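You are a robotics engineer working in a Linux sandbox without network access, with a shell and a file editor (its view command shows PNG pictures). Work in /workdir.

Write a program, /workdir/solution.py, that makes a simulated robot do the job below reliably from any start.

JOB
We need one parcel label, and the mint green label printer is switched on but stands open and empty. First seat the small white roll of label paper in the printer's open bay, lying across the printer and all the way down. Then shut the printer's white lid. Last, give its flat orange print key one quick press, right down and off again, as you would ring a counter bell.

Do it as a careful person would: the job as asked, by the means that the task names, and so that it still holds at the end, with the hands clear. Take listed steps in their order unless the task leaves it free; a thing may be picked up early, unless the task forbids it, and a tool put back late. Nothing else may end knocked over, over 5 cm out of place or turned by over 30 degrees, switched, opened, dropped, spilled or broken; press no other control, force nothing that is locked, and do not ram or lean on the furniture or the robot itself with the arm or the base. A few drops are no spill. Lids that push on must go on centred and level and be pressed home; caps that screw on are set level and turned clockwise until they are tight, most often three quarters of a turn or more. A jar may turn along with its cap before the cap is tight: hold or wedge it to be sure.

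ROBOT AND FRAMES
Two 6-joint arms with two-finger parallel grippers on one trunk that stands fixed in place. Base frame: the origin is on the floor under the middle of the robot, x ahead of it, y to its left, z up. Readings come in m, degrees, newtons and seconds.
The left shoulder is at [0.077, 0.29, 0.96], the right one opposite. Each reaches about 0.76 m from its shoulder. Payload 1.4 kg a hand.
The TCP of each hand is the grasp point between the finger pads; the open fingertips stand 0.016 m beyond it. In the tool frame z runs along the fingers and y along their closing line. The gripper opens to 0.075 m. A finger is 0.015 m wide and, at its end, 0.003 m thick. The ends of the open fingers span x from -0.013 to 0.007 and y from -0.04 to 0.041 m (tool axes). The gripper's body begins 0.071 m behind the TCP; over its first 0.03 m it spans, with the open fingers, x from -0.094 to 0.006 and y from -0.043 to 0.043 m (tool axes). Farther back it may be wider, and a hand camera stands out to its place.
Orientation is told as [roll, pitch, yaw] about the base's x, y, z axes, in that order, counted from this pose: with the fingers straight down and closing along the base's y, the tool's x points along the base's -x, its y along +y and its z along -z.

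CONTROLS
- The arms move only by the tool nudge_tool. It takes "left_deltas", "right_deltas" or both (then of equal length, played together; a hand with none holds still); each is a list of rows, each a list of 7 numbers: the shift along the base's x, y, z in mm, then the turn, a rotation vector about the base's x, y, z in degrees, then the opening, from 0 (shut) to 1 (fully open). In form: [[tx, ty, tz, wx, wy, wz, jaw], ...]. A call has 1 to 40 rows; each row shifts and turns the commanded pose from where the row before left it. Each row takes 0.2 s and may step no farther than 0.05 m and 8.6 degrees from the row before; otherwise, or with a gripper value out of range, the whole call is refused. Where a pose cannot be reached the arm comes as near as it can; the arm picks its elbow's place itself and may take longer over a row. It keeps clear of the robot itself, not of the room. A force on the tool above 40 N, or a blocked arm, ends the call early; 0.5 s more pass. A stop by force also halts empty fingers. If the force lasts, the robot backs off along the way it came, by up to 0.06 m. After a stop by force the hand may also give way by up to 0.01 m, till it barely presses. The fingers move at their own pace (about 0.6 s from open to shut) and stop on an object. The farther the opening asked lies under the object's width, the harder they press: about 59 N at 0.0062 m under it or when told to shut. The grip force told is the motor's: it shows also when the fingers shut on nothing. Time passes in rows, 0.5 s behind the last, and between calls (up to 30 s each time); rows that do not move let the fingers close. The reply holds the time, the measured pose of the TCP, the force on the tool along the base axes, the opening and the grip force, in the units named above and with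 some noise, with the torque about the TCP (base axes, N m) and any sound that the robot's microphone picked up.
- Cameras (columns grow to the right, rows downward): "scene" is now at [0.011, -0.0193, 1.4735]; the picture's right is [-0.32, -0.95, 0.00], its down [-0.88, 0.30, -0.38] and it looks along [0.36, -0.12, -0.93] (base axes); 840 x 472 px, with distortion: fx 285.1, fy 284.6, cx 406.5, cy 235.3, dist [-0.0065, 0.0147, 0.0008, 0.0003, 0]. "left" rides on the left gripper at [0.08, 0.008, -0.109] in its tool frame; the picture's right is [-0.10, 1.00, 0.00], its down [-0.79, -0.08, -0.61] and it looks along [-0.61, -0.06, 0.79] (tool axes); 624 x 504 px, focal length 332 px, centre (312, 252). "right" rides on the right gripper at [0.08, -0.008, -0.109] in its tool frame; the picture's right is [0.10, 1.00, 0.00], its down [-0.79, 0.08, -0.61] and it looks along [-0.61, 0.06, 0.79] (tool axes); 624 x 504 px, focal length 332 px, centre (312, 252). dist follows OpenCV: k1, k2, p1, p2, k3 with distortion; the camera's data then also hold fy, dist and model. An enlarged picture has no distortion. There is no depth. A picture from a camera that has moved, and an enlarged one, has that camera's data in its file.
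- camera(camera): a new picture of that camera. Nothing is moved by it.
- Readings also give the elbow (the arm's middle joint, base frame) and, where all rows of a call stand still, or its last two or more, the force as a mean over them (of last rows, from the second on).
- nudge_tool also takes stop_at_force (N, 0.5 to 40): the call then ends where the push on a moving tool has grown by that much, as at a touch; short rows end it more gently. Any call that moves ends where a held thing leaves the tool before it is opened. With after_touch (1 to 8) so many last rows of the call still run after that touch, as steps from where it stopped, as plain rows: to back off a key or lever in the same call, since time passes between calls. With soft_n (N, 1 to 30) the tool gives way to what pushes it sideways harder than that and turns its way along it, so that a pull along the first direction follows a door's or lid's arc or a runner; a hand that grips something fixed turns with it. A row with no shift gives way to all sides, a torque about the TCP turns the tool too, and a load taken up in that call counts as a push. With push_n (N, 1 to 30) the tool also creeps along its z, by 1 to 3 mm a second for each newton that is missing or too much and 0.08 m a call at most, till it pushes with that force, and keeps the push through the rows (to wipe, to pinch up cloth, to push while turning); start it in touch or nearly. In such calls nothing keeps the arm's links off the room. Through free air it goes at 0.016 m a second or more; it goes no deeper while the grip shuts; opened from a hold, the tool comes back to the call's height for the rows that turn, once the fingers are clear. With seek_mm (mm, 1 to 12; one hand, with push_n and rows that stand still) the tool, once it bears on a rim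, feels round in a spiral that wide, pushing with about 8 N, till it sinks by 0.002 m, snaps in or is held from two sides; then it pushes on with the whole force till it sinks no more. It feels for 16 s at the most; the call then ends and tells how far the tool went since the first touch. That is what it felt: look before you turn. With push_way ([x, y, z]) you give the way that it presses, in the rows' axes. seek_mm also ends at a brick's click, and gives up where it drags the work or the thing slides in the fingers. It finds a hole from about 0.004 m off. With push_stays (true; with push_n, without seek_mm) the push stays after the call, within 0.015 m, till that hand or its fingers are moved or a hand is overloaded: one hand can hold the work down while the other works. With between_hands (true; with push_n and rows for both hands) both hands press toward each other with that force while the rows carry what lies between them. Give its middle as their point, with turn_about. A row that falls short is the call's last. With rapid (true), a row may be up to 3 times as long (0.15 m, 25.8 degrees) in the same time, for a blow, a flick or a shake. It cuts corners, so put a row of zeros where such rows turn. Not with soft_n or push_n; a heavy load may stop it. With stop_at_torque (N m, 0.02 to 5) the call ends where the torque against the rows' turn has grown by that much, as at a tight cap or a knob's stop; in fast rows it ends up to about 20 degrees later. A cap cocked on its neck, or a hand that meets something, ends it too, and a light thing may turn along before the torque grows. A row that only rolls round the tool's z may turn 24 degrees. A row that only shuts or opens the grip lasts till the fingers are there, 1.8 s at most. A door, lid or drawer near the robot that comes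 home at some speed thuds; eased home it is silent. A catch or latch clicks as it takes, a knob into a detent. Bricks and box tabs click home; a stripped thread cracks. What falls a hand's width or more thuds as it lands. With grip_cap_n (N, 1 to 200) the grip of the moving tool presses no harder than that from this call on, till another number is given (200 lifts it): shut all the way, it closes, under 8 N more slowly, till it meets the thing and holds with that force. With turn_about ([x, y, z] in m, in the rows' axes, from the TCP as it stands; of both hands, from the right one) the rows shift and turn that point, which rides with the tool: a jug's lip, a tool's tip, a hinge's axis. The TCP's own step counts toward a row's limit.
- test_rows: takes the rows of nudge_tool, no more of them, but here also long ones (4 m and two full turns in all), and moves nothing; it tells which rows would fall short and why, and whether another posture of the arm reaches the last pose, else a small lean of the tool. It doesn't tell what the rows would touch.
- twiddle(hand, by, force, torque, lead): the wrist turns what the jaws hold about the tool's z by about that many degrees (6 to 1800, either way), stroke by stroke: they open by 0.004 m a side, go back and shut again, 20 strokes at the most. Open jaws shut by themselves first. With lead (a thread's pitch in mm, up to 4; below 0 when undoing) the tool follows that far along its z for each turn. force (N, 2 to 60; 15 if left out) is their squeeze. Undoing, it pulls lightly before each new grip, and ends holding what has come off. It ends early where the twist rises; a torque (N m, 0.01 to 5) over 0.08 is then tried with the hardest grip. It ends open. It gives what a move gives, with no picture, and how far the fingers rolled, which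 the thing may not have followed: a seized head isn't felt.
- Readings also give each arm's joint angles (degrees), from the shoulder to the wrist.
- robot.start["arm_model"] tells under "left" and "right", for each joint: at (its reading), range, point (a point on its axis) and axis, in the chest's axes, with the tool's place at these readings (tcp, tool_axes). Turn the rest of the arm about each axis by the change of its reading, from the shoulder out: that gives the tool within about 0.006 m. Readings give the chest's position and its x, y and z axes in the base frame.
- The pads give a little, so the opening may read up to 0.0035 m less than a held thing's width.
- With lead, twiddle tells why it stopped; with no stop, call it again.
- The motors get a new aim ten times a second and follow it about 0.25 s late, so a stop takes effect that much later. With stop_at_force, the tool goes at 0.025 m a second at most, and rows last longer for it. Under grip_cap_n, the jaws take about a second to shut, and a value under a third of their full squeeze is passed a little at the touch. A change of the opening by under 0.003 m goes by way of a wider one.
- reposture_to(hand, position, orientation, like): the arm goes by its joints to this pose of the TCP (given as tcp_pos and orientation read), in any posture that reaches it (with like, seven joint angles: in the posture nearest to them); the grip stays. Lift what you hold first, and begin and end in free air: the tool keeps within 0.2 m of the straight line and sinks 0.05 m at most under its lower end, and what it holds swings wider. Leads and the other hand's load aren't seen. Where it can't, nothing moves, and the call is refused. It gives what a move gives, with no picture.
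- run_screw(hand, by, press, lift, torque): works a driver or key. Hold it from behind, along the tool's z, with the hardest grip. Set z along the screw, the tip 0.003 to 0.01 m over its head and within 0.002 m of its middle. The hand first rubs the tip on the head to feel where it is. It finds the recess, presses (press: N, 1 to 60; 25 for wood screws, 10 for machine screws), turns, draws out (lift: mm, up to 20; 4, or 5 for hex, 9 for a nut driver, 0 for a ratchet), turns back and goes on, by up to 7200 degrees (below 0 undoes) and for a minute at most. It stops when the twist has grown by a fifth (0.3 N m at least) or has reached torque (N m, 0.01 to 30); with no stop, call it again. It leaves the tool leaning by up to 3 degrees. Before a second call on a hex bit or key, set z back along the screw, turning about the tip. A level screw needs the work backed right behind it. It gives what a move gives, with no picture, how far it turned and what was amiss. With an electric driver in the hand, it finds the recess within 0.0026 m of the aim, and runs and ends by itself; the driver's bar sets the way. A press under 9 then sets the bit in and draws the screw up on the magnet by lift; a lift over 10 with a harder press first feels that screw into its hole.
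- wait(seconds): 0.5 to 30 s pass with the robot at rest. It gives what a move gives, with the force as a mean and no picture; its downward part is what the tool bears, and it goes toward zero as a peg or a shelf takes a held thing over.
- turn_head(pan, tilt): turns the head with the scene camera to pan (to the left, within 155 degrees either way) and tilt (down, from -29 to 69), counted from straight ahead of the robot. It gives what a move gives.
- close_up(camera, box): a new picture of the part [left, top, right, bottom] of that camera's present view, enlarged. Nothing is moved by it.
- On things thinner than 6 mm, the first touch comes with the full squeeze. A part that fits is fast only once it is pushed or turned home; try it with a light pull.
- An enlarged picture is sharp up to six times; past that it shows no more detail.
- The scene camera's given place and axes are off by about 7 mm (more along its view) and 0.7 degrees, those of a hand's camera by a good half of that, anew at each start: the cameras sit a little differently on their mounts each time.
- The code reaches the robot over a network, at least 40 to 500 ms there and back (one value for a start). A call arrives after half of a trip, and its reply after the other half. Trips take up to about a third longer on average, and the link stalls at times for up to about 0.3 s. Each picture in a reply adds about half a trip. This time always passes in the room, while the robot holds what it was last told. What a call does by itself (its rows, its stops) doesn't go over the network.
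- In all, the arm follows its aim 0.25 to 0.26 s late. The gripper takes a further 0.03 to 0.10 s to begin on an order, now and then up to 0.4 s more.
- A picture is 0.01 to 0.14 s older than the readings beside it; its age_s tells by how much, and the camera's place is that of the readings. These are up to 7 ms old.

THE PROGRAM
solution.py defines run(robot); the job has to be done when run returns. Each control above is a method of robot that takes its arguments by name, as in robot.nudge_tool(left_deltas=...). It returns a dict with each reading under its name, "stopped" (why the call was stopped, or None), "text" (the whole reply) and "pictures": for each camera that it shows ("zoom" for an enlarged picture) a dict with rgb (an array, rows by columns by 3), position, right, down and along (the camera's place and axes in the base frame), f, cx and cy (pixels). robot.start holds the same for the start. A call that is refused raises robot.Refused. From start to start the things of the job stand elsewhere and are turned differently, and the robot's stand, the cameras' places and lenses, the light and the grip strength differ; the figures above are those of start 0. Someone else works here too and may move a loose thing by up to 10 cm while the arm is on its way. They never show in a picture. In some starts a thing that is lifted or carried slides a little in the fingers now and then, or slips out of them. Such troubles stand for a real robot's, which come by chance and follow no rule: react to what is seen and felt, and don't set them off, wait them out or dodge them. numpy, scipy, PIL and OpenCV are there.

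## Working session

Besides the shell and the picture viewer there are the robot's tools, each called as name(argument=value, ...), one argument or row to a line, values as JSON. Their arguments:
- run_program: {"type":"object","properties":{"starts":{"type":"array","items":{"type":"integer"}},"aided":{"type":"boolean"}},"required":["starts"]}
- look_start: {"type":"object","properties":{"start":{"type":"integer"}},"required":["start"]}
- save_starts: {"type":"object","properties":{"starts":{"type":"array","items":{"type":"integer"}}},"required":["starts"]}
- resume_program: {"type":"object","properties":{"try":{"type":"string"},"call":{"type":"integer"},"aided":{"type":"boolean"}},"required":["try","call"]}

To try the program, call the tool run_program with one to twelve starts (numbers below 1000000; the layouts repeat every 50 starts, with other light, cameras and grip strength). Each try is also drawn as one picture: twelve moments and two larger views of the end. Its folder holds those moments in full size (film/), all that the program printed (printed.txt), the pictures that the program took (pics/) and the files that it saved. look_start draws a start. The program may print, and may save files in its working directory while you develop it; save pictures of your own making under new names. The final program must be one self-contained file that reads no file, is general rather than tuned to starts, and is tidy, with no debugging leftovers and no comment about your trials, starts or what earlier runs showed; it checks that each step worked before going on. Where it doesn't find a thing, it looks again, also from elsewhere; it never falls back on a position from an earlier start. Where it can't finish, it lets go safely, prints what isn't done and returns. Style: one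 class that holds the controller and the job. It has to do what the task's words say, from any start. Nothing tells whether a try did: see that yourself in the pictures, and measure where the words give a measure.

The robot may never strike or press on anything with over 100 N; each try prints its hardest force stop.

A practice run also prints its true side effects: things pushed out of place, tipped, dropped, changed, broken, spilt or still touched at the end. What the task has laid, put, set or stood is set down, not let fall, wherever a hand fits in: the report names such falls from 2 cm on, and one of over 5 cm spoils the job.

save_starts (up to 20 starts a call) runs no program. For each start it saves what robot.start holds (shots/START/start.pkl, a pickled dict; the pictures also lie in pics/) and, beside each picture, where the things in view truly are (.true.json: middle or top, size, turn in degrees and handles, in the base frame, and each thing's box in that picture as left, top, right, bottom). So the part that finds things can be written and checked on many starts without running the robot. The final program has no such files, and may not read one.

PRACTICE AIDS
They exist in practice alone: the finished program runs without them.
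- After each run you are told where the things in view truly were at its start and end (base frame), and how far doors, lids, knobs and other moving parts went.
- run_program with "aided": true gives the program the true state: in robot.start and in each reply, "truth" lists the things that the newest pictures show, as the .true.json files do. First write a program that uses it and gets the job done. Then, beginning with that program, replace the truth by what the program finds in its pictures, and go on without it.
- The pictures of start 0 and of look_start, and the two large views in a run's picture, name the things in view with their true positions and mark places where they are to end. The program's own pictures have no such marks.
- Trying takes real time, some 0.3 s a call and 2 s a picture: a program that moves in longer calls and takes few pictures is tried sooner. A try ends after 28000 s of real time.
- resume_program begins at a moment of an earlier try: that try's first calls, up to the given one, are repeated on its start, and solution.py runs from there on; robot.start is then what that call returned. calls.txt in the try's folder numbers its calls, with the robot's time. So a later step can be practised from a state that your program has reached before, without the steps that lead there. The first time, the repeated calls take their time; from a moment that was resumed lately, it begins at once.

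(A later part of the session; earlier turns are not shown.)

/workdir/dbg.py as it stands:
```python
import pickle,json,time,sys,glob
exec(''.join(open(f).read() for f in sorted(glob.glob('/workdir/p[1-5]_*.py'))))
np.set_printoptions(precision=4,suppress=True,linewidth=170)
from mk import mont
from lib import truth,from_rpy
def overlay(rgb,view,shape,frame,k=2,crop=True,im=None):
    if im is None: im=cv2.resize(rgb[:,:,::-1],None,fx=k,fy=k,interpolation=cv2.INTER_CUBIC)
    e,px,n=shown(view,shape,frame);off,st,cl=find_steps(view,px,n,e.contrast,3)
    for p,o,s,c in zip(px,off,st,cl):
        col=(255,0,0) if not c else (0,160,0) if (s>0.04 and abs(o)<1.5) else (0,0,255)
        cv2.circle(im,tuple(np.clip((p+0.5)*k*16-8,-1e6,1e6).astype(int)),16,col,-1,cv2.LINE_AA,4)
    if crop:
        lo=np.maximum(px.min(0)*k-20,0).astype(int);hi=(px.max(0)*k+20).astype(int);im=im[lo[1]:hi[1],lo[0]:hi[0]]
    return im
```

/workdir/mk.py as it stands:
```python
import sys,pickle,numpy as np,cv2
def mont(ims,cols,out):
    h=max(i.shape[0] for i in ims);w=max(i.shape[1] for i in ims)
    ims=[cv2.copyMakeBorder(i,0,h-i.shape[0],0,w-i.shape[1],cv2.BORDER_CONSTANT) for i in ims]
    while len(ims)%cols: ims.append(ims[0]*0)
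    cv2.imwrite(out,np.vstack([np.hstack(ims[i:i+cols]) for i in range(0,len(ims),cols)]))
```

```bash
cd /workdir; cat p6_job.py
```

```text
# ---------------------------------------------------------------- the job

PARKED = {hand: pose((0.25, 0.44 * side, 1.0), DOWN) for hand, side in SIDES.items()}
HEAD_SLACK = (0.02, 0.02, 0.012, 0.7, 0.7, 5)
HAND_SLACK = (0.015, 0.015, 0.012, 4, 4, 5)
HEAD_TURNS = ((0, 55), (20, 60), (-20, 60))
ROUNDS = 8
GRIP_FORCE = 40
RELAY_COST = 3
JOINT_LAG = np.array([0.23, 0.7, 0.37, 0.28, 0.34, 0.28])  # how far friction keeps each joint behind its aim


class Setback(Exception):
    """A step has not gone as planned; it may be tried again."""


class LabelJob:
    def __init__(self, robot):
        self.robot, self.reading = robot, robot.start
        self.aim = {hand: self.tool(hand) for hand in SIDES}
        self.opening = {hand: FULL_OPENING for hand in SIDES}
        self.mount = {hand: inverse(self.tool(hand)) @ make_view(robot.start["pictures"][hand]).camera for hand in SIDES}
        self.mount_match = {hand: 0.0 for hand in SIDES}
        self.holder, self.grip = None, None  # the hand that holds the roll, and the roll's pose in its frame
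        self.printer, self.lid = None, LID_OPEN  # as last seen, by whichever camera
        self.overview = None
        self.relays, self.seated, self.tapped = 0, False, False

    # ------------------------------------------------------------ moving

    def tool(self, hand):
        angles = Rotation.from_euler("xyz", self.reading[f"{hand}_orientation"], degrees=True)
        return pose(self.reading[f"{hand}_tcp_pos"], angles.as_matrix() @ DOWN)

    def rows(self, hand, poses):
        rows = []
        for corner in poses:
            for target in between(self.aim[hand], corner, 0.049, 8.4):
                shift, spin = target[:3, 3] - self.aim[hand][:3, 3], turn_vector(target[:3, :3] @ self.aim[hand][:3, :3].T)
                rows.append([*(shift / MM).tolist(), *spin.tolist(), float(self.opening[hand] / FULL_OPENING)])
                self.aim[hand] = target
        return rows

    def follow(self, hand, poses, **options):
        """Aim the tool at these poses in turn."""
        rows = self.rows(hand, poses)
        for first in range(0, len(rows), 40):
            self.reading = self.robot.nudge_tool(**{f"{hand}_deltas": rows[first:first + 40]}, **options)
            if self.reading["stopped"] or "out of reach" in self.reading["text"]:
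                self.aim[hand] = self.tool(hand)
                raise Setback("the arm was stopped on its way")

    def steer(self, hand, poses, free=True):
        """Lead the tool through the poses, each joint aimed ahead by its lag; tells by how much the last is missed.

        In free air the miss shows how the arm sags, which later moves then allow for.
        """
        way = joints_for(hand, np.concatenate([[self.tool(hand)], poses]))
        aims = way[1:] + JOINT_LAG * np.clip(np.diff(way, axis=0) / 0.15, -1, 1)
        self.follow(hand, tool_at(hand, np.clip(aims, JOINT_LOW + 0.5, JOINT_HIGH - 0.5)))
        here, aim = self.tool(hand), self.aim[hand]
        miss, twist = here[:3, 3] - poses[-1][:3, 3], turn_vector(here[:3, :3] @ poses[-1][:3, :3].T)
        if free:
            self.aim[hand] = pose(aim[:3, 3] + 0.5 * np.clip(miss, -0.008, 0.008), turn(twist, 0.5) @ aim[:3, :3])
        return miss

    def move(self, hand, target, free=True):
        return self.steer(hand, between(self.tool(hand), target, 0.012), free)

    def settle(self, hand, target, tolerance):
        """Move straight to the target, and correct until the readings are within the tolerance of it."""
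        for _ in range(4):
            if np.linalg.norm(self.move(hand, target) * (1, 1, 0.6)) < tolerance:
                break

    def set_opening(self, hand, opening, **options):
        self.opening[hand] = opening
        self.follow(hand, [self.aim[hand]], **options)

    def outline(self, hand):
        points = hand_points(max(self.opening[hand], self.reading[f"{hand}_opening"]))
        return np.vstack([points, carry(self.grip, ROLL_POINTS)]) if hand == self.holder else points

    def travel(self, hand, goal):
        corners = route(hand, self.tool(hand), goal, self.outline(hand), self.printer, printer_boxes(self.lid))
        self.steer(hand, joint_way(hand, corners))

    def back_off(self, hand, distance=0.035):
        self.move(hand, backed(self.tool(hand), np.array([distance]))[0])

    def park_both(self):
        ways = {hand: joint_way(hand, joints_for(hand, np.array([self.aim[hand], PARKED[hand]]))) for hand in SIDES}
        count = max(map(len, ways.values()))
        self.reading = self.robot.nudge_tool(**{
            f"{hand}_deltas": self.rows(hand, list(way) + [way[-1]] * (count - len(way))) for hand, way in ways.items()})

    def withdraw(self):
        """Take the hands out of the work and out of the head's view."""
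        for hand in SIDES:
            if gap(self.tool(hand), PARKED[hand])[0] > 0.03:
                if self.tool(hand)[2, 3] < DESK_HEIGHT + 0.075:
                    self.back_off(hand, 0.045)
                self.travel(hand, PARKED[hand])
            if hand != self.holder and self.opening[hand] != FULL_OPENING:
                self.set_opening(hand, FULL_OPENING)

    # ------------------------------------------------------------ looking with the head

    def head_views(self):
        """Pictures of the desk, from one direction of the head after another."""
        for pan, tilt in HEAD_TURNS:
            self.reading = self.robot.turn_head(pan=pan, tilt=tilt)
            yield make_view(self.robot.camera(camera="scene")["pictures"]["scene"])

    def zoom(self, view, point, half_height):
        pixel = project(view, point)[0]
        half = half_height * view.focal / np.linalg.norm(point - view.camera[:3, 3]) * np.array([1.6, 1])
        size = np.array(view.clear.shape[::-1])
        box = np.r_[np.clip(pixel - half, 0, size - 20), np.clip(pixel + half, 20, size)]
        return make_view(self.robot.close_up(camera="scene", box=box.round().astype(int).tolist())["pictures"]["zoom"])

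    def survey(self):
        """Find the printer, and how far its lid is open."""
        for view in self.head_views():
            known = [] if self.printer is None else [carry(self.printer, np.array([[0.03, 0, 0.04]]))[0]]
            for place in known + pale_patches(view, DESK_HEIGHT + 0.04, 0.004, 0.08)[:4]:
                close, shape = self.zoom(view, place, 0.15), printer_shape(self.lid)
                guesses = search(close, shape, pose((*place[:2], DESK_HEIGHT)), 0.2, 0.085, np.arange(0, 360, 6))
                fit = best_fit(close, shape, guesses, HEAD_SLACK)
                if fit.match > 0.45:
                    lid = lid_angle(close, fit.pose)
                    fit = refine(close, printer_shape(lid), fit.pose, HEAD_SLACK)
                    if fit.match > 0.65:
                        self.printer, self.lid, self.overview = pose(fit.pose[:3, 3], turn(Z, heading(fit.pose))), lid, view
                        return
        raise Setback("the printer is not to be seen")

    def spot_roll(self, view):
        """The roll's pose on the desk in the head's picture, or None."""
        height = self.printer[2, 3] + ROLL_RADIUS
        for place in pale_patches(view, height, 0.0005, 0.004)[:5]:
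            close = self.zoom(view, place, 0.1)
            guesses = search(close, roll_on_desk, pose(place), 0.06, 0.025, np.arange(0, 180, 8))
            fit = best_fit(close, roll_on_desk, guesses, (0.02, 0.02, 0.003, 0.01, 1, 8))
            if fit.match > 0.7:
                return fit.pose
        return None

    # ------------------------------------------------------------ looking with a hand

    def hand_view(self, hand):
        """A picture with the gripper masked. Wide open fingers in it show how the camera sits on its mount."""
        view = make_view(self.robot.camera(camera=hand)["pictures"][hand])
        opening, mount, tool = self.reading[f"{hand}_opening"], self.mount[hand], self.tool(hand)
        if opening > 0.07:
            fit = refine(view._replace(camera=mount), finger_shape(opening), pose(), (0.003,) * 3 + (0.25,) * 3,
                         mount[:3, 3], (24, 16, 8, 4, 3))
            if fit.match > max(self.mount_match[hand], 0.6):
                self.mount[hand], self.mount_match[hand] = inverse(fit.pose) @ mount, fit.match
        return masked(view._replace(camera=tool @ self.mount[hand]), [carry(tool, s) for s in hand_solids(opening)], 3)

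    def see_printer(self, hand, view):
        shape, pivot = printer_shape(self.lid), self.tool(hand)[:3, 3]
        if hand == self.holder:
            view = masked(view, [carry(self.tool(hand) @ self.grip, ROLL_POINTS)], 6)
        fit = refine(view, shape, self.printer, HAND_SLACK, pivot)
        if fit.match < 0.75:
            guesses = search(view, shape, self.printer, 0.15, 0.04, np.arange(-8, 9, 4))
            fit = best_fit(view, shape, [fit.pose] + guesses, HAND_SLACK, pivot)
        if fit.match < 0.6 or fit.count < 80:
            raise Setback("the printer is not where it was")
        self.printer = fit.pose

    def sight_printer(self, hand, tool):
        """Look at the printer from a safe distance, with the hand held about as at this pose."""
        self.travel(hand, standoff(hand, tool, self.outline(hand), self.printer, self.lid))
        self.look(hand)

    def look(self, hand):
        view = self.hand_view(hand)
        if hand == self.holder:
            self.see_grip(hand, view)
        self.see_printer(hand, view)
        return view

    def see_roll(self, view, guess):
        guess = pose(guess[:3, 3], turn(Z, heading(guess)))
        guesses = search(view, roll_on_desk, guess, 0.06, 0.04, np.arange(-12, 13, 6))
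        fit = best_fit(view, roll_on_desk, guesses, (0.02, 0.02, 0.01, 0.01, 4, 8))
        if fit.match < 0.65:
            raise Setback("the roll is not where it was")
        return fit.pose

    def see_roll_in_bay(self, view):
        """The roll's pose in the printer's frame if it lies in the bay in any way, or else None."""
        shape, slack = roll_by_printer(self.printer, self.lid), (0.004, 0.004, 0.002, 0.01, 5, 6)
        fit = best_fit(view, shape, self.printer @ RESTING_POSES, slack)
        return inverse(self.printer) @ fit.pose if fit.match > 0.7 else None

    def check_grip(self):
        if self.holder and not 0.024 < self.reading[f"{self.holder}_opening"] < 0.035:
            hand, self.holder = self.holder, None
            self.set_opening(hand, max(PICK_OPENING, min(self.reading[f"{hand}_opening"] + 0.01, FULL_OPENING)))
            raise Setback("the roll is not between the fingers")

    def see_grip(self, hand, view):
        """Measure how the roll sits in the fingers, where it may have slid."""
        self.check_grip()
        tool, view = self.tool(hand), view._replace(clear=np.ones_like(view.clear))
        slack = (0.008, 0.0007, 0.008, 0.01, 10, 1.5)
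        fit = refine(view, roll_anywhere, tool @ self.grip, slack)
        if fit.match < 0.9:
            along, down, tilt = combinations((-0.007, 0, 0.007), (-0.005, 0, 0.006, 0.012), (-20, 0, 20))
            slid = pose(np.outer(along, X) + np.outer(down, Z), turn(Y, tilt))
            fit = best_fit(view, roll_anywhere, [fit.pose, *(tool @ self.grip @ slid)], slack)
        if fit.match < 0.7:
            raise Setback("the roll is not to be seen in the fingers")
        self.grip = inverse(tool) @ fit.pose

    # ------------------------------------------------------------ the roll

    def load_roll(self):
        seatings = {(hand, slant): plan_seating(hand, grip_for(slant, GRIP_DEPTHS[0]), self.printer).cost
                    for hand in SIDES for slant in SLANTS}
        easiest = min(seatings, key=seatings.get)
        bearable = seatings[easiest] + RELAY_COST if self.relays < 2 else np.inf
        self.check_grip()
        if not self.holder:
            roll = self.spot_roll(self.overview)
            if roll is None:
                raise Setback("the roll is not to be seen")
            totals = {way: cost + plan_pick(*way, roll, self.printer, self.lid).cost
                      for way, cost in seatings.items() if cost < bearable}
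            way = min(totals, key=totals.get)
            if totals[way] >= bearable + 2:
                way = min(seatings, key=lambda way: plan_pick(*way, roll, self.printer, self.lid).cost + abs(way[1] - 10) / 20)
            spots = free_spots(self.overview, self.printer, roll)
            self.pick(*way, roll)
        else:
            spots = free_spots(self.overview, self.printer)
        if plan_seating(self.holder, self.grip, self.printer).cost < bearable + 2:
            self.seat(self.holder)
        else:
            self.relays += 1
            self.lay_down(plan_laying(self.holder, self.grip, spots, *easiest, self.printer, self.lid))

    def pick(self, hand, slant, roll):
        def planned():
            plan = plan_pick(hand, slant, roll, self.printer, self.lid)
            if not plan.hand:
                raise Setback("the roll cannot be grasped where it lies")
            return plan

        self.travel(hand, backed(planned().pose, PICK_LOOKS)[0])
        for distance in (PICK_LOOKS[1], 0):
            before, roll = roll, self.see_roll(self.hand_view(hand), roll)
            self.printer = shifted(self.printer, roll[:3, 3] - before[:3, 3])
            plan, self.opening[hand] = planned(), pick_opening(roll, self.printer)
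            self.settle(hand, backed(plan.pose, [distance])[0], 0.0025)
        self.set_opening(hand, 0, grip_cap_n=GRIP_FORCE)
        self.holder, self.grip = hand, plan.grip
        self.check_grip()
        self.back_off(hand, 0.05)
        self.see_grip(hand, self.hand_view(hand))

    def lower(self, hand, target):
        """Move to the target, and on downward until the desk bears what the hand holds."""
        for depth in (0, 0.008, 0.016, 0.024):
            if self.move(hand, shifted(target, -depth * Z), free=False)[2] > 0.004:
                break

    def let_go(self, hand):
        self.holder = None
        self.set_opening(hand, RELEASE_OPENING)
        self.back_off(hand)

    def lay_down(self, plan):
        if not plan.hand:
            raise Setback("there is no place to lay the roll")
        hand = plan.hand
        self.travel(hand, backed(plan.pose @ inverse(self.grip), PICK_LOOKS)[1])
        self.see_grip(hand, self.hand_view(hand))
        self.lower(hand, pose(plan.pose[:3, 3], plan.pose[:3, :3]) @ inverse(self.grip))
        self.let_go(hand)

    def seat(self, hand):
        def above(height):
            return self.printer @ shifted(plan.pose, height * Z + aside * Y) @ inverse(self.grip)

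        def offset():
            self.look(hand)
            return (inverse(self.printer) @ self.tool(hand) @ self.grip - plan.pose)[:3, 3]

        plan, aside = plan_seating(hand, self.grip, self.printer), 0.0
        self.sight_printer(hand, above(SEAT_LOOKS[0]))
        for _ in range(4):
            plan = plan_seating(hand, self.grip, self.printer)
            if not plan.hand:
                raise Setback("the bay is out of reach")
            hover = max(SEAT_LOOKS[1] - (plan.pose[2, 3] - SEAT[2]), 0)
            self.travel(hand, above(hover + 0.02))
            for _ in range(6):
                if (np.abs(offset() - hover * Z - aside * Y) < (0.002, 0.0009, 0.003)).all():
                    break
                self.move(hand, above(hover))
            self.move(hand, above(max(hover - 0.012, 0)), free=False)
            off = offset()
            if off[2] < max(hover - 0.012, 0) + 0.004:
                break
            aside -= 0.001 * np.sign(off[1])
        else:
            raise Setback("the roll does not go in between its guides")
        aside = 0.0
        self.move(hand, above(-0.001), free=False)
        offset()
        self.let_go(hand)
        roll = self.see_roll_in_bay(self.look(hand))
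        self.seated = roll is not None and is_seated(roll)

    # ------------------------------------------------------------ the lid and the key

    def shut_lid(self):
        whole, half = (best_plan(plan_push, [(hand, self.printer, self.lid, goal) for hand in SIDES], limit)
                       for goal, limit in ((0, 8), (min(50, self.lid / 2), 0)))
        plan = whole if whole.hand else best_plan(plan_push, [(hand, self.printer, self.lid, 50 * (self.lid > 70)) for hand in SIDES])
        if not plan.hand:
            raise Setback("the lid is out of reach")
        hand, way = plan.hand, plan.pose
        self.sight_printer(hand, self.printer @ tip_at((0.02, 0, 0.1), way[0, :3, :3]))
        self.opening[hand] = 0
        self.travel(hand, self.printer @ way[0])
        way = self.printer @ np.concatenate([way, [shifted(way[-1], -0.006 * Z)]])
        self.move(hand, way[1])
        self.steer(hand, np.concatenate([between(a, b, 0.012) for a, b in zip(way[1:], way[2:])]), free=False)
        self.lid = lid_limit(carry(plan.pose[-1], hand_points(0))).clip(0, self.lid)
        self.back_off(hand)

    def tap_key(self):
        plan = best_plan(plan_tap, [(hand, self.printer) for hand in SIDES])
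        if not plan.hand:
            raise Setback("the print key is out of reach")
        hand = plan.hand
        self.sight_printer(hand, self.printer @ shifted(plan.pose, TAP_LOOKS[0] * Z))
        self.opening[hand] = 0
        self.travel(hand, self.printer @ shifted(plan.pose, TAP_LOOKS[0] * Z))
        for _ in range(5):
            self.look(hand)
            off = (inverse(self.printer) @ self.tool(hand) - plan.pose)[:3, 3] - TAP_LOOKS[1] * Z
            if np.abs(off).max() < 0.0025:
                break
            self.move(hand, self.printer @ shifted(plan.pose, TAP_LOOKS[1] * Z))
        else:
            raise Setback("the fingers do not come to rest over the print key")
        self.steer(hand, self.printer @ lifted(plan.pose, np.array([-TAP_DEPTH, -TAP_DEPTH, 0.02])), free=False)
        self.tapped = "click" in self.reading["text"]
        self.look(hand)

    # ------------------------------------------------------------ the whole

    def run(self):
        self.park_both()
        for _ in range(ROUNDS):
            try:
                self.withdraw()
                self.survey()
                if not self.seated:
                    self.load_roll()
                elif self.lid > 2:
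                    self.shut_lid()
                elif not self.tapped:
                    self.tap_key()
                else:
                    return
            except Setback as setback:
                print(f"Trying again: {setback}.")
        self.withdraw()


def run(robot):
    LabelJob(robot).run()
```

```bash
cd /workdir; cat p9_dev.py; cat e8.py; cat g3.py | head -60; cat lv.py
```

```text
import pickle as _pk, time as _tm
np.set_printoptions(precision=1, suppress=True, linewidth=170)
_Base = LabelJob
_LOG = []
_lines = ['']
_truth = {}
def _say(*a):
    _lines.append(' '.join(map(str, a)))
_print = print
def print(*a):
    _say('!!', *a)
_best_fit = best_fit
def best_fit(*a, **k):
    f = _best_fit(*a, **k); _lines[-1] += f' <{f.match:.2f}/{f.count}>'; return f
class _Robot:
    def __init__(s, r): s.r, s.start, s.Refused = r, r.start, r.Refused
    def __getattr__(s, n):
        def call(**k):
            out = getattr(s.r, n)(**k)
            if n in ('camera', 'close_up'):
                t = out.get('truth') or []
                _truth.clear(); _truth.update({x['name']: x for x in (t['things'] if isinstance(t, dict) else t)})
            return out
        return call
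class LabelJob(_Base):
    def follow(self, hand, poses, **o):
        before = self.aim[hand]
        try: super().follow(hand, poses, **o)
        finally:
            r = self.reading; t = self.tool(hand); p = poses[-1]
            _LOG.append(dict(kind='move', hand=hand, start=before, poses=np.array(poses), tool=t, opts=o, reading={k: v for k, v in r.items() if k != 'pictures'}))
            extra = [l for l in r['text'].split('\n') if not l.startswith(('left_', 'right_', 'chest', 'head', 'time', 'left joints', 'right joints'))]
            _say(f"  t{r['time_s']} {hand[0]} n{len(poses)} d", np.round((p[:3, 3] - before[:3, 3]) * 1e3).astype(int), 'Fz', r[hand + '_ft_force'][2], 'op', r[hand + '_opening'], r['stopped'] or '', extra or '')
    def steer(self, hand, poses, *a, **k):
        m = super().steer(hand, poses, *a, **k); _lines[-1] += ' miss ' + str(m * 1e3); return m
    def zoom(self, *a, **k):
        v = super().zoom(*a, **k); self._log(v, 'zoom', None); return v
    def head_views(self):
        for v in super().head_views():
            self._log(v, 'head', None); yield v
    def _log(self, v, hand, tool):
        _LOG.append(dict(kind='view', hand=hand, camera=v.camera, focal=v.focal, centre=v.centre, rgb=cv2.imencode('.png', v.rgb.round().astype(np.uint8))[1], clear=cv2.imencode('.png', v.clear)[1], tool=tool, grip=self.grip if hand == self.holder else None, lid=self.lid, t=self.reading['time_s'], printer=self.printer, truth=dict(_truth), opening=self.reading.get(hand + '_opening')))
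        _say('view', sum(l['kind'] == 'view' for l in _LOG) - 1, hand, round(self.mount_match.get(hand, 0), 2) or '')
    def hand_view(self, hand):
        v = super().hand_view(hand); self._log(v, hand, self.tool(hand)); return v
    def note(self, what, f, show=True, **k):
        _LOG.append(dict(kind=what, pose=f, **k))
        if show: _lines[-1] += f' {what} {f[:3, 3] * 1e3} y{heading(f):.1f} {np.degrees(f[2, :2])}'
    def true_roll(self):
        if 'thermal label roll' in _truth and 'printer roll bay' in _truth:
            b = _truth['printer roll bay']; d = np.array(_truth['thermal label roll']['centre']) - (*b['top'][:2], 0.75)
            y = b['yaw'] - 90; y += 180 * round((heading(self.printer) - y) / 180)
            return 'true ' + str(turn(Z, -y) @ d * 1e3)
        return ''
    def see_printer(self, hand, *a, **k):
        super().see_printer(hand, *a, **k); f = self.printer; self.note('printer', f)
        if hand == self.holder:
            r = inverse(f) @ self.tool(hand) @ self.grip; _say('    ROLL', r[:3, 3] * 1e3, np.degrees(r[[0, 2], 0]), self.true_roll())
        else: _lines[-1] += ' tip ' + str(carry(inverse(f) @ self.tool(hand), FINGERTIP[None])[0] * 1e3)
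    def see_roll(self, *a, **k):
        f = super().see_roll(*a, **k); self.note('roll', f); return f
    def see_roll_in_bay(self, *a, **k):
        f = super().see_roll_in_bay(*a, **k)
        if f is not None: self.note('seated', self.printer @ f, False, printer=self.printer); _say('    BAY', f[:3, 3] * 1e3, np.degrees(f[[0, 2], 0]), is_seated(f), self.true_roll())
        return f
    def see_grip(self, hand, *a, **k):
        r = super().see_grip(hand, *a, **k); self.note('grip', self.grip); return r
    def survey(self, *a, **k):
        super().survey(*a, **k); self.note('head printer', self.printer, lid=self.lid); _lines[-1] += f' lid {self.lid}'
    def spot_roll(self, *a, **k):
        f = super().spot_roll(*a, **k)
        if f is not None: self.note('head roll', f)
        return f
def _wrap(name):
    def f(self, *a, **k):
        _say('==', name, *[x for x in a if isinstance(x, (str, int))]); return getattr(_Base, name)(self, *a, **k)
    setattr(LabelJob, name, f)
for _n in ('pick', 'seat', 'lay_down', 'shut_lid', 'tap_key'): _wrap(_n)
def run(robot):
    job = LabelJob(_Robot(robot))
    try:
        job.run()
    finally:
        _pk.dump(_LOG, open('log.pkl', 'wb')); open('dev.txt', 'w').write('\n'.join(_lines) + '\n')

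def _run(self):
    self.park_both(); self.survey()
    plan = best_plan(plan_tap, [(hand, self.printer) for hand in SIDES]); hand = plan.hand
    self.sight_printer(hand, self.printer @ shifted(plan.pose, TAP_LOOKS[0] * Z))
    self.set_opening(hand, 0)
    def low(): return round(carry(inverse(self.printer) @ self.tool(hand), hand_points(0))[:, 2].min() * 1e3, 1)
    def hover():
        self.move(hand, self.printer @ shifted(plan.pose, 0.025 * Z)); self.move(hand, self.printer @ shifted(plan.pose, 0.009 * Z))
    hover(); self.look(hand); hover(); self.look(hand)
    _say('XX lean', round(np.degrees(np.arccos(-plan.pose[2, 2]))), hand, 'hover', low())
    zs = []
    for k in range(14):
        self.follow(hand, [shifted(self.aim[hand], -0.002 * Z)]); zs.append(f"{low()}{'*' * self.reading['text'].count('click')}")
    self.look(hand); _say('XX', *zs, 'seen', low())
    out = []
    for prof in ([4, -1, -6, -18], [4, -1, -6, -11, -16], [4, -1, -6, -14], [4, -1, -5, -10], [3, -3, -9, -15, -21], [5, 1, -3, -7, -22]):
        for rep in range(2):
            hover()
            try: self.steer(hand, self.printer @ lifted(plan.pose, np.array(prof + [20]) * MM), free=False)
            except Setback: out.append('STOP')
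            out.append(self.reading['text'].count('click'))
        out.append('|')
    _say('XX', *out)
    self.withdraw()
LabelJob.run = _run
from dbg import *
np.set_printoptions(precision=1)
def jac(hand,q):
    T0=tool_at(hand,q);Ts=tool_at(hand,q+0.01*np.eye(6))
    return np.array([np.r_[T[:3,3]-T0[:3,3],np.radians(turn_vector(T[:3,:3]@T0[:3,:3].T))] for T in Ts]).T/np.radians(0.01)
A=[];B=[]
for run in sorted(glob.glob('runs/017*'))+sorted(glob.glob('runs/012*')):
    L=pickle.load(open(run+'/log.pkl','rb'));a=[];b=[];P=None
    for l in L:
        if l['kind']=='printer':P=l['pose']
        if l['kind']!='move' or len(l['poses'])>1: continue
        h=l['hand'];r=l['reading'];q=np.delete(r[[k for k in r if 'joint' in k and h in k][0]],2);c=joints_for(h,l['poses'][-1])
        if q[2]<35 and '012' in run: continue
        tau=jac(h,q).T@np.r_[r[h+'_ft_force'],r[h+'_torque']];a.append(np.radians(c-q));b.append(-tau)
        if run.endswith('017_start5'): print(carry(inverse(P)@l['tool'],FINGERTIP[None])[0]*1e3,q,c-q,r[h+'_ft_force'],r['text'].count('click'))
    a=np.array(a);b=np.array(b)
    print(run,[ (round(np.polyfit(a[:,j],b[:,j],1)[0]),round(np.corrcoef(a[:,j],b[:,j])[0,1].item(),2)) for j in range(6)])
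# usage: lv.py run [view indices] -> v/lv.png
from dbg import *
run=glob.glob(f'/workdir/runs/{sys.argv[1]}*')[0]
L=pickle.load(open(run+'/log.pkl','rb'))
views=[]
for l in L:
    if l['kind']=='view': views.append((l,[]))
    elif views and l['kind'] in('printer','roll','grip','seated','head printer','head roll'): views[-1][1].append(l)
def getview(l):
    rgb=cv2.imdecode(l['rgb'],1).astype(np.float32)
    return View(l['camera'],l['focal'],l['centre'],rgb,features(rgb),cv2.imdecode(l['clear'],0))
if __name__=='__main__':
    idx=[int(a) for a in sys.argv[2].split(',')] if len(sys.argv)>2 else range(len(views))
    k=float(sys.argv[3]) if len(sys.argv)>3 else 1
    ims=[]
    for i in idx:
        l,fs=views[i];v=getview(l);rgb=v.rgb.astype(np.uint8)
        im=cv2.resize(rgb[:,:,::-1],None,fx=k,fy=k,interpolation=cv2.INTER_CUBIC)
        for f in fs:
            if f['kind'].endswith('printer'): overlay(rgb,v,printer_shape(f.get('lid',l['lid'])),f['pose'],k,False,im)
            if f['kind'] in('roll','head roll'): overlay(rgb,v,roll_on_desk,f['pose'],k,False,im)
            if f['kind']=='seated': overlay(rgb,v,roll_by_printer(f['printer'],l['lid']),f['pose'],k,False,im)
            if f['kind']=='grip': overlay(rgb,v._replace(clear=np.ones_like(v.clear)),roll_anywhere,l['tool']@f['pose'],k,False,im)
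        cv2.putText(im,str(i),(5,20),0,0.7,(0,255,255),2);ims.append(im)
    mont(ims,min(3,len(ims)) if k<=1 else min(2,len(ims)),'/workdir/v/lv.png')
```

```bash
cd /workdir; ls runs | tail -30; for r in runs/017*; do echo $r; grep XX $r/dev.txt; done; python3 g3.py; cat dbg.py
```

```text
002_start1
004_start5
005_start5
006_start5
007_start10
008_start13
009_start14
009_start2
009_start8
009_start9
010_start10
011_start10
012_start10
012_start21
012_start3
013_start10
014_start10
015_start10
016_start10
017_start10
017_start5
017_start8
017_start9
runs/017_start10
XX lean 0 right hover 75.6
XX 74.2 74.1 71.4 71.3 71.0 68.8 68.4 67.2 67.0 65.8* 65.1 65.1 65.0 64.8 seen 65.4
XX 1 1 | 1 1 | 1 STOP 4 | 1 1 | 1 1 | 1 STOP 2 |
runs/017_start5
XX lean 32 right hover 79.3
XX 75.9 73.6 72.0 70.8 67.5 67.4 65.9 65.7* 65.3** 65.0* 64.8* 64.3 64.0* 64.4 seen 65.2
XX 3 3 | 4 4 | 4 4 | 3 3 | 4 4 | 4 3 |
runs/017_start8
XX lean 0 left hover 75.2
XX 73.4 71.5 69.5 67.4 66.7 65.9* 65.3 65.2 65.2 65.1 65.0 65.0 64.9 64.9 seen 65.5
XX 1 1 | 1 1 | 1 1 | 1 1 | 2 1 | 1 1 |
runs/017_start9
XX lean 24 right hover 78.0
XX 73.4 73.0 72.2 70.0 68.2 67.5 65.6* 65.5 66.0* 65.8 65.5 65.3 65.1 65.2 seen 65.8
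XX 1 1 | 1 1 | 1 1 | 2 1 | 1 1 | 1 2 |
runs/017_start10 [(-36, -0.21), (49, 0.35), (33, 0.27), (-12, -0.1), (-16, -0.3), (29, 0.36)]
[ 84.8  20.2 119.5] [  25.5   53.3   57.9   37.    92.4 -100.9] [-0.1  0.1  0.1 -0.2 -0.  -0.1] [-6.3, -2.5, -1.4] 0
[78.8 33.2 82. ] [  25.2   56.8   61.5   27.5   91.7 -104.4] [-0.1  1.   0.7 -0.1  0.1  0. ] [2.6, 2.0, 1.9] 0
[79.2 32.1 78. ] [  25.2   57.    61.7   27.5   91.7 -104.4] [-0.1  0.8  0.5 -0.5  0.2 -0.1] [0.2, 0.6, 1.3] 0
[79.4 31.1 75.7] [  25.2   57.    62.2   27.1   91.7 -104.4] [-0.1  0.9  0.2 -0.4  0.2 -0.1] [0.0, 0.9, 2.1] 0
[78.9 30.8 74.1] [  25.2   57.2   62.3   26.9   91.7 -104.4] [-0.1  0.9  0.3 -0.5  0.2 -0.1] [-4.8, -2.9, 1.8] 0
[79.1 31.5 72.9] [  25.2   57.3   62.3   26.5   91.7 -104.4] [-0.1  1.   0.4 -0.5  0.2 -0.1] [0.1, 0.1, 2.7] 0
[79.7 30.5 69.6] [  25.2   57.5   62.7   26.2   91.7 -104.4] [-0.1  0.9  0.1 -0.5  0.2 -0.1] [-6.6, -2.2, 2.2] 0
[79.2 31.5 69.5] [  25.2   57.6   62.7   25.9   91.7 -104.4] [-0.1  1.   0.3 -0.5  0.2 -0.1] [1.3, 1.9, 1.6] 0
[78.9 31.5 68. ] [  25.2   57.7   62.7   25.7   91.7 -104.4] [-0.1  1.1  0.4 -0.6  0.2 -0.1] [-3.8, -1.8, 2.5] 0
[79.  32.6 67.8] [  25.2   57.8   62.7   25.4   91.7 -104.4] [-0.1  1.2  0.5 -0.6  0.2 -0.1] [-2.3, -0.5, 3.0] 1
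[78.8 33.2 67.4] [  25.2   57.9   62.7   25.1   91.7 -104.4] [-0.1  1.2  0.7 -0.6  0.2 -0.1] [-3.2, -0.6, 2.8] 2
[78.6 34.4 67.1] [  25.2   58.    62.7   24.7   91.7 -104.4] [-0.1  1.3  0.8 -0.5  0.2 -0.1] [-1.3, -0.4, 2.5] 1
[78.  34.8 67. ] [  25.2   58.1   62.7   24.4   91.7 -104.4] [-0.1  1.4  0.9 -0.5  0.2 -0.1] [-2.0, -0.7, 2.7] 1
[78.3 35.3 66.5] [  25.2   58.2   62.9   24.    91.7 -104.4] [-0.1  1.5  0.8 -0.4  0.2 -0.1] [-5.7, -2.2, 2.6] 0
[78.1 36.7 66.2] [  25.2   58.3   62.9   23.6   91.8 -104.4] [-0.1  1.6  0.9 -0.3  0.1 -0.1] [-1.5, -0.6, 3.9] 1
[77.9 37.6 66.6] [  25.1   58.3   63.    23.1   91.8 -104.4] [ 0.   1.8  0.9 -0.1  0.1 -0.1] [3.5, 2.4, 4.3] 0
[80.  31.  77.2] [  25.1   56.5   63.2   26.5   91.4 -104.2] [ 0.1  1.  -0.5  0.7  0.2  0.2] [-9.9, -4.1, 1.7] 0
[79.5 33.7 84.1] [  25.    56.2   62.3   27.1   91.3 -104.2] [ 0.1  1.3  0.4  0.1 -0.   0.2] [2.3, 2.5, 2.6] 0
[77.  33.3 84.3] [  25.3   56.3   62.1   27.3   91.4 -104.1] [-0.1  1.2  0.6 -0.1  0.2  0.1] [-1.9, -1.0, 3.0] 0
[79.8 33.1 79.5] [  25.    56.6   62.4   26.8   91.3 -104.1] [0.1 0.9 0.3 0.4 0.1 0.1] [-8.5, -3.7, 1.5] 0
[80.  32.9 80.4] [  25.    56.8   61.6   27.9   91.3 -104. ] [-0.1  0.7  1.1 -0.7 -0.2 -0. ] [5.8, 2.8, 1.3] 0
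[79.3 32.8 81.2] [  25.1   56.6   61.9   27.6   91.4 -104. ] [ 0.   0.9  0.8 -0.4 -0.2 -0.1] [-5.4, -2.1, 2.1] 0
[ 381.4 -417.7  240.3] [-30.4   0.4  99.9  79.6  90.1 -30.6] [-0.3 -0.1 -0.1  0.2 -0.1 -0.1] [1.4, -0.4, 0.7] 0
runs/017_start5 [(0, -0.0), (88, 0.73), (106, 0.56), (-39, -0.27), (-10, -0.16), (-12, -0.15)]
runs/017_start8 [(-4, -0.04), (72, 0.97), (76, 0.79), (1, 0.06), (31, 0.43), (13, 0.46)]
runs/017_start9 [(-9, -0.04), (68, 0.78), (72, 0.46), (-29, -0.29), (11, 0.18), (1, 0.01)]
runs/012_start10 [(37, 0.62), (-14, -0.23), (138, 0.64), (-95, -0.46), (-5, -0.24), (10, 0.65)]
runs/012_start21 [(53, 0.68), (-17, -0.27), (96, 0.53), (-54, -0.33), (-6, -0.32), (11, 0.65)]
runs/012_start3 [(43, 0.61), (-20, -0.29), (110, 0.48), (-46, -0.23), (-4, -0.19), (12, 0.73)]
import pickle,json,time,sys,glob
exec(''.join(open(f).read() for f in sorted(glob.glob('/workdir/p[1-5]_*.py'))))
np.set_printoptions(precision=4,suppress=True,linewidth=170)
from mk import mont
from lib import truth,from_rpy
def overlay(rgb,view,shape,frame,k=2,crop=True,im=None):
    if im is None: im=cv2.resize(rgb[:,:,::-1],None,fx=k,fy=k,interpolation=cv2.INTER_CUBIC)
    e,px,n=shown(view,shape,frame);off,st,cl=find_steps(view,px,n,e.contrast,3)
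    for p,o,s,c in zip(px,off,st,cl):
        col=(255,0,0) if not c else (0,160,0) if (s>0.04 and abs(o)<1.5) else (0,0,255)
        cv2.circle(im,tuple(np.clip((p+0.5)*k*16-8,-1e6,1e6).astype(int)),16,col,-1,cv2.LINE_AA,4)
    if crop:
        lo=np.maximum(px.min(0)*k-20,0).astype(int);hi=(px.max(0)*k+20).astype(int);im=im[lo[1]:hi[1],lo[0]:hi[0]]
    return im
```

```bash
cd /workdir; cat runs/017_start5/dev.txt | cut -c1-260 | head -80
```

```text
view 0 head 
view 1 zoom  <0.94/703> head printer [623.    1.1 737.7] y-84.5 [0. 0.] lid 105.0
  t15.0 r n20 d [ 388  358 -116] Fz 0.1 op 0.0751   miss [-1.6  1.4  3.1]
view 2 right 0.8 <0.84/498> printer [615.8   1.  753.2] y-81.3 [0.6 1.5] tip [ 84.6  19.6 119.4]
  t17.7 r n1 d [0 0 0] Fz -1.4 op 0.0  
  t19.1 r n3 d [  8   7 -34] Fz 2.6 op 0.0   miss [-1.   0.2 -3.5]
  t20.2 r n2 d [  1  -2 -14] Fz 2.4 op 0.0   miss [ 0.5 -0.7  0.7]
view 3 right 0.8 printer [615.9  -0.5 753.2] y-81.6 [0.4 1.6] tip [78.  31.9 77.7]
  t22.0 r n2 d [ 2  1 33] Fz -2.4 op 0.0   miss [-0.6  0.3 -6.5]
  t23.0 r n1 d [ -2  -3 -31] Fz 1.9 op 0.0   miss [2.1 0.7 5.2]
view 4 right 0.8 printer [616.   -0.6 753.7] y-81.6 [0.4 1.7] tip [78.8 33.  81.4]
XX lean 32 right hover 79.3
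  t24.6 r n1 d [ 0  0 -2] Fz 1.3 op 0.0  
  t25.6 r n1 d [ 0  0 -2] Fz 2.1 op 0.0  
  t26.6 r n1 d [ 0  0 -2] Fz 1.8 op 0.0  
  t27.6 r n1 d [ 0  0 -2] Fz 2.7 op 0.0  
  t28.6 r n1 d [ 0  0 -2] Fz 2.2 op 0.0  
  t29.6 r n1 d [ 0  0 -2] Fz 1.6 op 0.0  
  t30.6 r n1 d [ 0  0 -2] Fz 2.5 op 0.0  
  t31.6 r n1 d [ 0  0 -2] Fz 3.0 op 0.0  ['heard: click']
  t32.6 r n1 d [ 0  0 -2] Fz 2.8 op 0.0  ['heard: click, click']
  t33.6 r n1 d [ 0  0 -2] Fz 2.5 op 0.0  ['heard: click']
  t34.6 r n1 d [ 0  0 -2] Fz 2.7 op 0.0  ['heard: click']
  t35.6 r n1 d [ 0  0 -2] Fz 2.6 op 0.0  
  t36.6 r n1 d [ 0  0 -2] Fz 3.9 op 0.0  ['heard: click']
  t37.6 r n1 d [ 0  0 -2] Fz 4.3 op 0.0  
view 5 right 0.8 printer [614.9  -0.7 753.2] y-81.6 [0.2 1.6] tip [77.7 38.7 67.5]
XX 75.9 73.6 72.0 70.8 67.5 67.4 65.9 65.7* 65.3** 65.0* 64.8* 64.3 64.0* 64.4 seen 65.2
  t39.6 r n3 d [ 0  3 59] Fz -2.7 op 0.0   miss [-0.5 -0.7 -3.5]
  t40.8 r n2 d [ -3  -2 -32] Fz 1.2 op 0.0   miss [1.1 0.9 5.2]
  t42.8 r n5 d [ 3  2 27] Fz -2.9 op 0.0  ['heard: click, click, click'] miss [ -2.8  -0.8 -10.3]
  t44.0 r n2 d [ 0 -1  5] Fz -1.4 op 0.0   miss [-1.2 -0.4 -3.8]
  t45.2 r n2 d [ -3  -2 -32] Fz 0.5 op 0.0   miss [0.5 0.2 3.6]
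  t47.2 r n5 d [ 3  2 27] Fz -2.9 op 0.0  ['heard: click, click, click'] miss [-0.6 -0.4 -7.8]
  t48.4 r n2 d [-1 -1  1] Fz -1.0 op 0.0   miss [ 0.3 -0.2 -2.6]
  t49.6 r n2 d [ -2  -1 -29] Fz 2.0 op 0.0   miss [1.5 1.2 6.9]
  t51.8 r n6 d [ 2  1 26] Fz -3.7 op 0.0  ['heard: click, click, click, click'] miss [ -2.7  -1.8 -11.2]
  t53.0 r n2 d [0 0 5] Fz -0.8 op 0.0   miss [-0.8 -0.7 -5.2]
  t54.1 r n1 d [ -3  -2 -31] Fz 1.7 op 0.0   miss [ 0.4 -0.8  0.4]
  t56.3 r n6 d [ 3  3 29] Fz -3.4 op 0.0  ['heard: click, click, click, click'] miss [ -2.7  -1.7 -10.1]
  t57.5 r n2 d [0 0 5] Fz -3.6 op 0.0   miss [-1.2 -0.4 -4.3]
  t58.5 r n1 d [ -2  -2 -32] Fz 2.6 op 0.0   miss [ 2.7 -0.   7.3]
  t60.5 r n5 d [ 2  3 26] Fz -3.9 op 0.0  ['heard: click, click, click, click'] miss [-3.4 -1.4 -9.8]
  t61.7 r n2 d [0 0 5] Fz -1.2 op 0.0   miss [-1.2  0.  -3.2]
  t62.9 r n2 d [ -3  -2 -33] Fz 2.3 op 0.0   miss [0.2 0.4 4. ]
  t64.9 r n5 d [ 3  2 27] Fz -2.3 op 0.0  ['heard: click, click, click, click'] miss [ -3.6  -0.6 -12.1]
  t66.1 r n2 d [ 0 -1  5] Fz -2.0 op 0.0   miss [-0.4 -0.6 -4.2]
  t67.1 r n1 d [ -3  -1 -32] Fz 3.0 op 0.0   miss [1.9 2.4 7.5]
  t68.9 r n5 d [ 2  1 25] Fz -1.7 op 0.0  ['heard: click, click, click'] miss [-6.1 -2.4 -9.6]
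  t70.1 r n2 d [ 0 -1  5] Fz -1.8 op 0.0   miss [-3.4 -1.3 -6.3]
  t71.2 r n1 d [ -2  -2 -32] Fz 1.5 op 0.0   miss [ 2.3 -0.3  2.7]
  t73.0 r n5 d [ 2  3 28] Fz -2.5 op 0.0  ['heard: click, click, click'] miss [ -1.8  -2.2 -10.9]
  t74.2 r n2 d [-2  0  1] Fz -1.4 op 0.0   miss [-1.1  0.6 -6.2]
  t75.3 r n1 d [ -1  -4 -28] Fz 1.3 op 0.0   miss [ 2.2 -0.5  3.7]
  t77.5 r n6 d [ 1  4 28] Fz -4.5 op 0.0  ['heard: click, click, click, click'] miss [-4.9 -1.9 -9.9]
  t78.7 r n2 d [ 0 -1  5] Fz -1.4 op 0.0   miss [-1.8 -1.4 -3.1]
  t79.8 r n2 d [ -2  -1 -33] Fz 1.2 op 0.0   miss [-0.1  1.5  0.5]
  t82.1 r n6 d [ 3  1 29] Fz -2.3 op 0.0  ['heard: click, click, click, click'] miss [-1.6 -0.8 -9.7]
  t83.3 r n2 d [-1 -1  3] Fz -0.6 op 0.0   miss [-0.2  0.7 -1.3]
  t84.5 r n2 d [ -2  -2 -32] Fz 2.2 op 0.0   miss [1.7 0.9 6.1]
  t86.7 r n6 d [ 2  2 26] Fz -3.5 op 0.0  ['heard: click, click, click, click'] miss [ -5.1  -1.3 -11. ]
  t87.9 r n2 d [ 0 -1  5] Fz -2.5 op 0.0   miss [-2.5 -1.8 -5.3]
  t88.9 r n1 d [ -2   0 -32] Fz 2.1 op 0.0   miss [1.9 0.1 4.5]
  t91.4 r n6 d [ 2  2 27] Fz -1.7 op 0.0  ['heard: click, click, click'] miss [ 0.4  1.6 -2.6]
XX 3 3 | 4 4 | 4 4 | 3 3 | 4 4 | 4 3 |
  t96.3 r n20 d [-397 -365  136] Fz 1.1 op 0.0   miss [ 2.7  0.4 -0.4]
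  t97.7 r n1 d [0 0 0] Fz 0.7 op 0.0751  
```

```bash
cd /workdir; cat runs/017_start10/dev.txt | cut -c1-330 | sed -n 26,70p; ls runs/017_start10; tail -5 runs/017_start10/printed.txt; grep XX runs/016*/dev.txt
```

```text
  t31.9 r n1 d [ 0  0 -2] Fz 6.6 op 0.0001  
  t32.8 r n1 d [ 0  0 -2] Fz 6.7 op 0.0001  
view 5 right 0.73 printer [396.2  -3.1 750.6] y-26.4 [-1.5  0.7] tip [77.2 31.7 65.6]
XX 74.2 74.1 71.4 71.3 71.0 68.8 68.4 67.2 67.0 65.8* 65.1 65.1 65.0 64.8 seen 65.4
  t34.3 r n3 d [ 2 -3 40] Fz 0.0 op 0.0001   miss [ 0.7 -0.  -1.1]
  t35.3 r n2 d [ 0  3 -6] Fz 1.0 op 0.0001   miss [0.8 1.3 1.1]
  t37.1 r n5 d [ 2 -2 14] Fz -2.5 op 0.0001  ['heard: click'] miss [ 0.1 -4.  -0.8]
  t38.1 r n1 d [-5  2 -7] Fz 1.3 op 0.0001   miss [1.2 0.2 2.2]
  t39.2 r n2 d [ -1  -2 -20] Fz 0.0 op 0.0001   miss [-1.1 -2.6 -2.8]
  t41.0 r n5 d [ 5  1 28] Fz -1.0 op 0.0001  ['heard: click'] miss [ 1.2 -2.1  3. ]
  t41.8 r n1 d [-5  2 -7] Fz -1.2 op 0.0001   miss [0.1 2.1 2.8]
  t42.8 r n2 d [  1  -4 -20] Fz 0.5 op 0.0001   miss [ 0.2  0.2 -1.1]
  t44.8 r n6 d [ 4  1 27] Fz -2.1 op 0.0001  ['heard: click'] miss [ 1.7 -0.5  5.6]
  t45.7 r n1 d [-4  1 -5] Fz 0.7 op 0.0001   miss [-0.4 -0.1  2.1]
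  t46.7 r n2 d [  0  -1 -22] Fz -0.2 op 0.0001   miss [-0.2 -0.7 -2. ]
  t48.9 r n6 d [ 4  1 27] Fz -0.6 op 0.0001  ['heard: click'] miss [-0.8 -0.2 -0.4]
  t49.9 r n1 d [-2 -1 -5] Fz -1.4 op 0.0001   miss [-1.3 -1.1 -4.5]
  t50.7 r n1 d [ -2   1 -18] Fz 1.0 op 0.0001   miss [-0.3  1.1  0.8]
  t52.5 r n5 d [ 4  0 26] Fz -0.6 op 0.0001  ['heard: click'] miss [1.6 1.2 5.1]
  t53.4 r n1 d [-3  0 -7] Fz -1.8 op 0.0001   miss [0.8 1.  2.8]
  t54.4 r n2 d [ -1   0 -18] Fz -1.4 op 0.0001   miss [0.9 0.4 2.8]
  t55.6 r n5 d [ 3  0 22] Fz 0.9 op 0.0001 stopped in row 4 (right hand): the force on the tool passed its limit at 40 N (the readings are from after the stop); the commanded pose is now the measured one ['heard: click, click, click, click', 'stops so far: 1, the hardest at 40 N', 'stopped in row 4 (right hand): the force on the
  t56.8 r n3 d [ 1 -4 21] Fz -1.1 op 0.0001  ['stops so far: 1, the hardest at 40 N'] miss [-1.  -1.6 -3.2]
  t57.8 r n2 d [ -2   2 -19] Fz 1.0 op 0.0001  ['stops so far: 1, the hardest at 40 N'] miss [ 1.  -0.5  0.6]
  t59.5 r n5 d [ 4  1 26] Fz -0.6 op 0.0001  ['heard: click', 'stops so far: 1, the hardest at 40 N'] miss [2.  1.5 6. ]
  t60.3 r n1 d [-1  0  2] Fz -0.1 op 0.0001  ['stops so far: 1, the hardest at 40 N'] miss [1.4 2.5 0.5]
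  t61.3 r n2 d [ -2  -2 -23] Fz 0.2 op 0.0001  ['stops so far: 1, the hardest at 40 N'] miss [0.9 1.5 3.9]
  t62.9 r n5 d [ 2  0 18] Fz -2.0 op 0.0001  ['heard: click', 'stops so far: 1, the hardest at 40 N'] miss [-1.2 -4.2 -0.4]
  t63.7 r n1 d [-4  1 -6] Fz 0.2 op 0.0001  ['stops so far: 1, the hardest at 40 N'] miss [-2.  -2.2 -3.8]
  t64.8 r n2 d [  1   0 -14] Fz 1.1 op 0.0001  ['stops so far: 1, the hardest at 40 N'] miss [0.9 0.  3.2]
  t66.9 r n6 d [ 3 -1 21] Fz -2.9 op 0.0001  ['heard: click', 'stops so far: 1, the hardest at 40 N'] miss [-2.3 -1.4  0.8]
  t67.7 r n1 d [-3 -1 -7] Fz -1.2 op 0.0001  ['stops so far: 1, the hardest at 40 N'] miss [-1.3 -0.   3.1]
  t68.8 r n2 d [  0   0 -21] Fz 0.2 op 0.0001  ['stops so far: 1, the hardest at 40 N'] miss [-2.7 -0.7 -3.9]
  t70.8 r n6 d [ 5  1 28] Fz -1.9 op 0.0001  ['heard: click', 'stops so far: 1, the hardest at 40 N'] miss [ 2.3 -0.2  2.3]
  t71.6 r n1 d [-3  2  3] Fz -1.4 op 0.0001  ['stops so far: 1, the hardest at 40 N'] miss [ 0.3 -0.  -1.5]
  t72.6 r n2 d [ -1  -1 -26] Fz 1.5 op 0.0001  ['stops so far: 1, the hardest at 40 N'] miss [1.5 1.1 0.7]
  t74.6 r n6 d [ 3 -1 23] Fz -1.8 op 0.0001  ['heard: click', 'stops so far: 1, the hardest at 40 N'] miss [3.3 2.  7.2]
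  t75.5 r n1 d [-2  1  1] Fz -1.7 op 0.0001  ['stops so far: 1, the hardest at 40 N'] miss [ 1.3  1.7 -0.5]
  t76.6 r n2 d [  0  -1 -15] Fz -0.1 op 0.0001  ['stops so far: 1, the hardest at 40 N'] miss [-0.3  0.6  0.3]
  t77.8 r n6 d [ 2 -1 14] Fz 0.6 op 0.0001 stopped in row 3 (right hand): the force on the tool passed its limit at 40 N (the readings are from after the stop); the commanded pose is now the measured one ['heard: click, click', 'stops so far: 2, the hardest at 40 N', 'stopped in row 3 (right hand): the force on the tool passed i
XX 1 1 | 1 1 | 1 STOP 4 | 1 1 | 1 1 | 1 STOP 2 |
  t82.7 r n21 d [-228 -427  167] Fz 0.7 op 0.0001  ['stops so far: 2, the hardest at 40 N'] miss [ 1.2 -1.9 -1.1]
  t83.9 r n1 d [0 0 0] Fz 2.5 op 0.0753  ['stops so far: 2, the hardest at 40 N']
calls.txt
dev.txt
film
film.png
log.pkl
pics
printed.txt
solution.py
```

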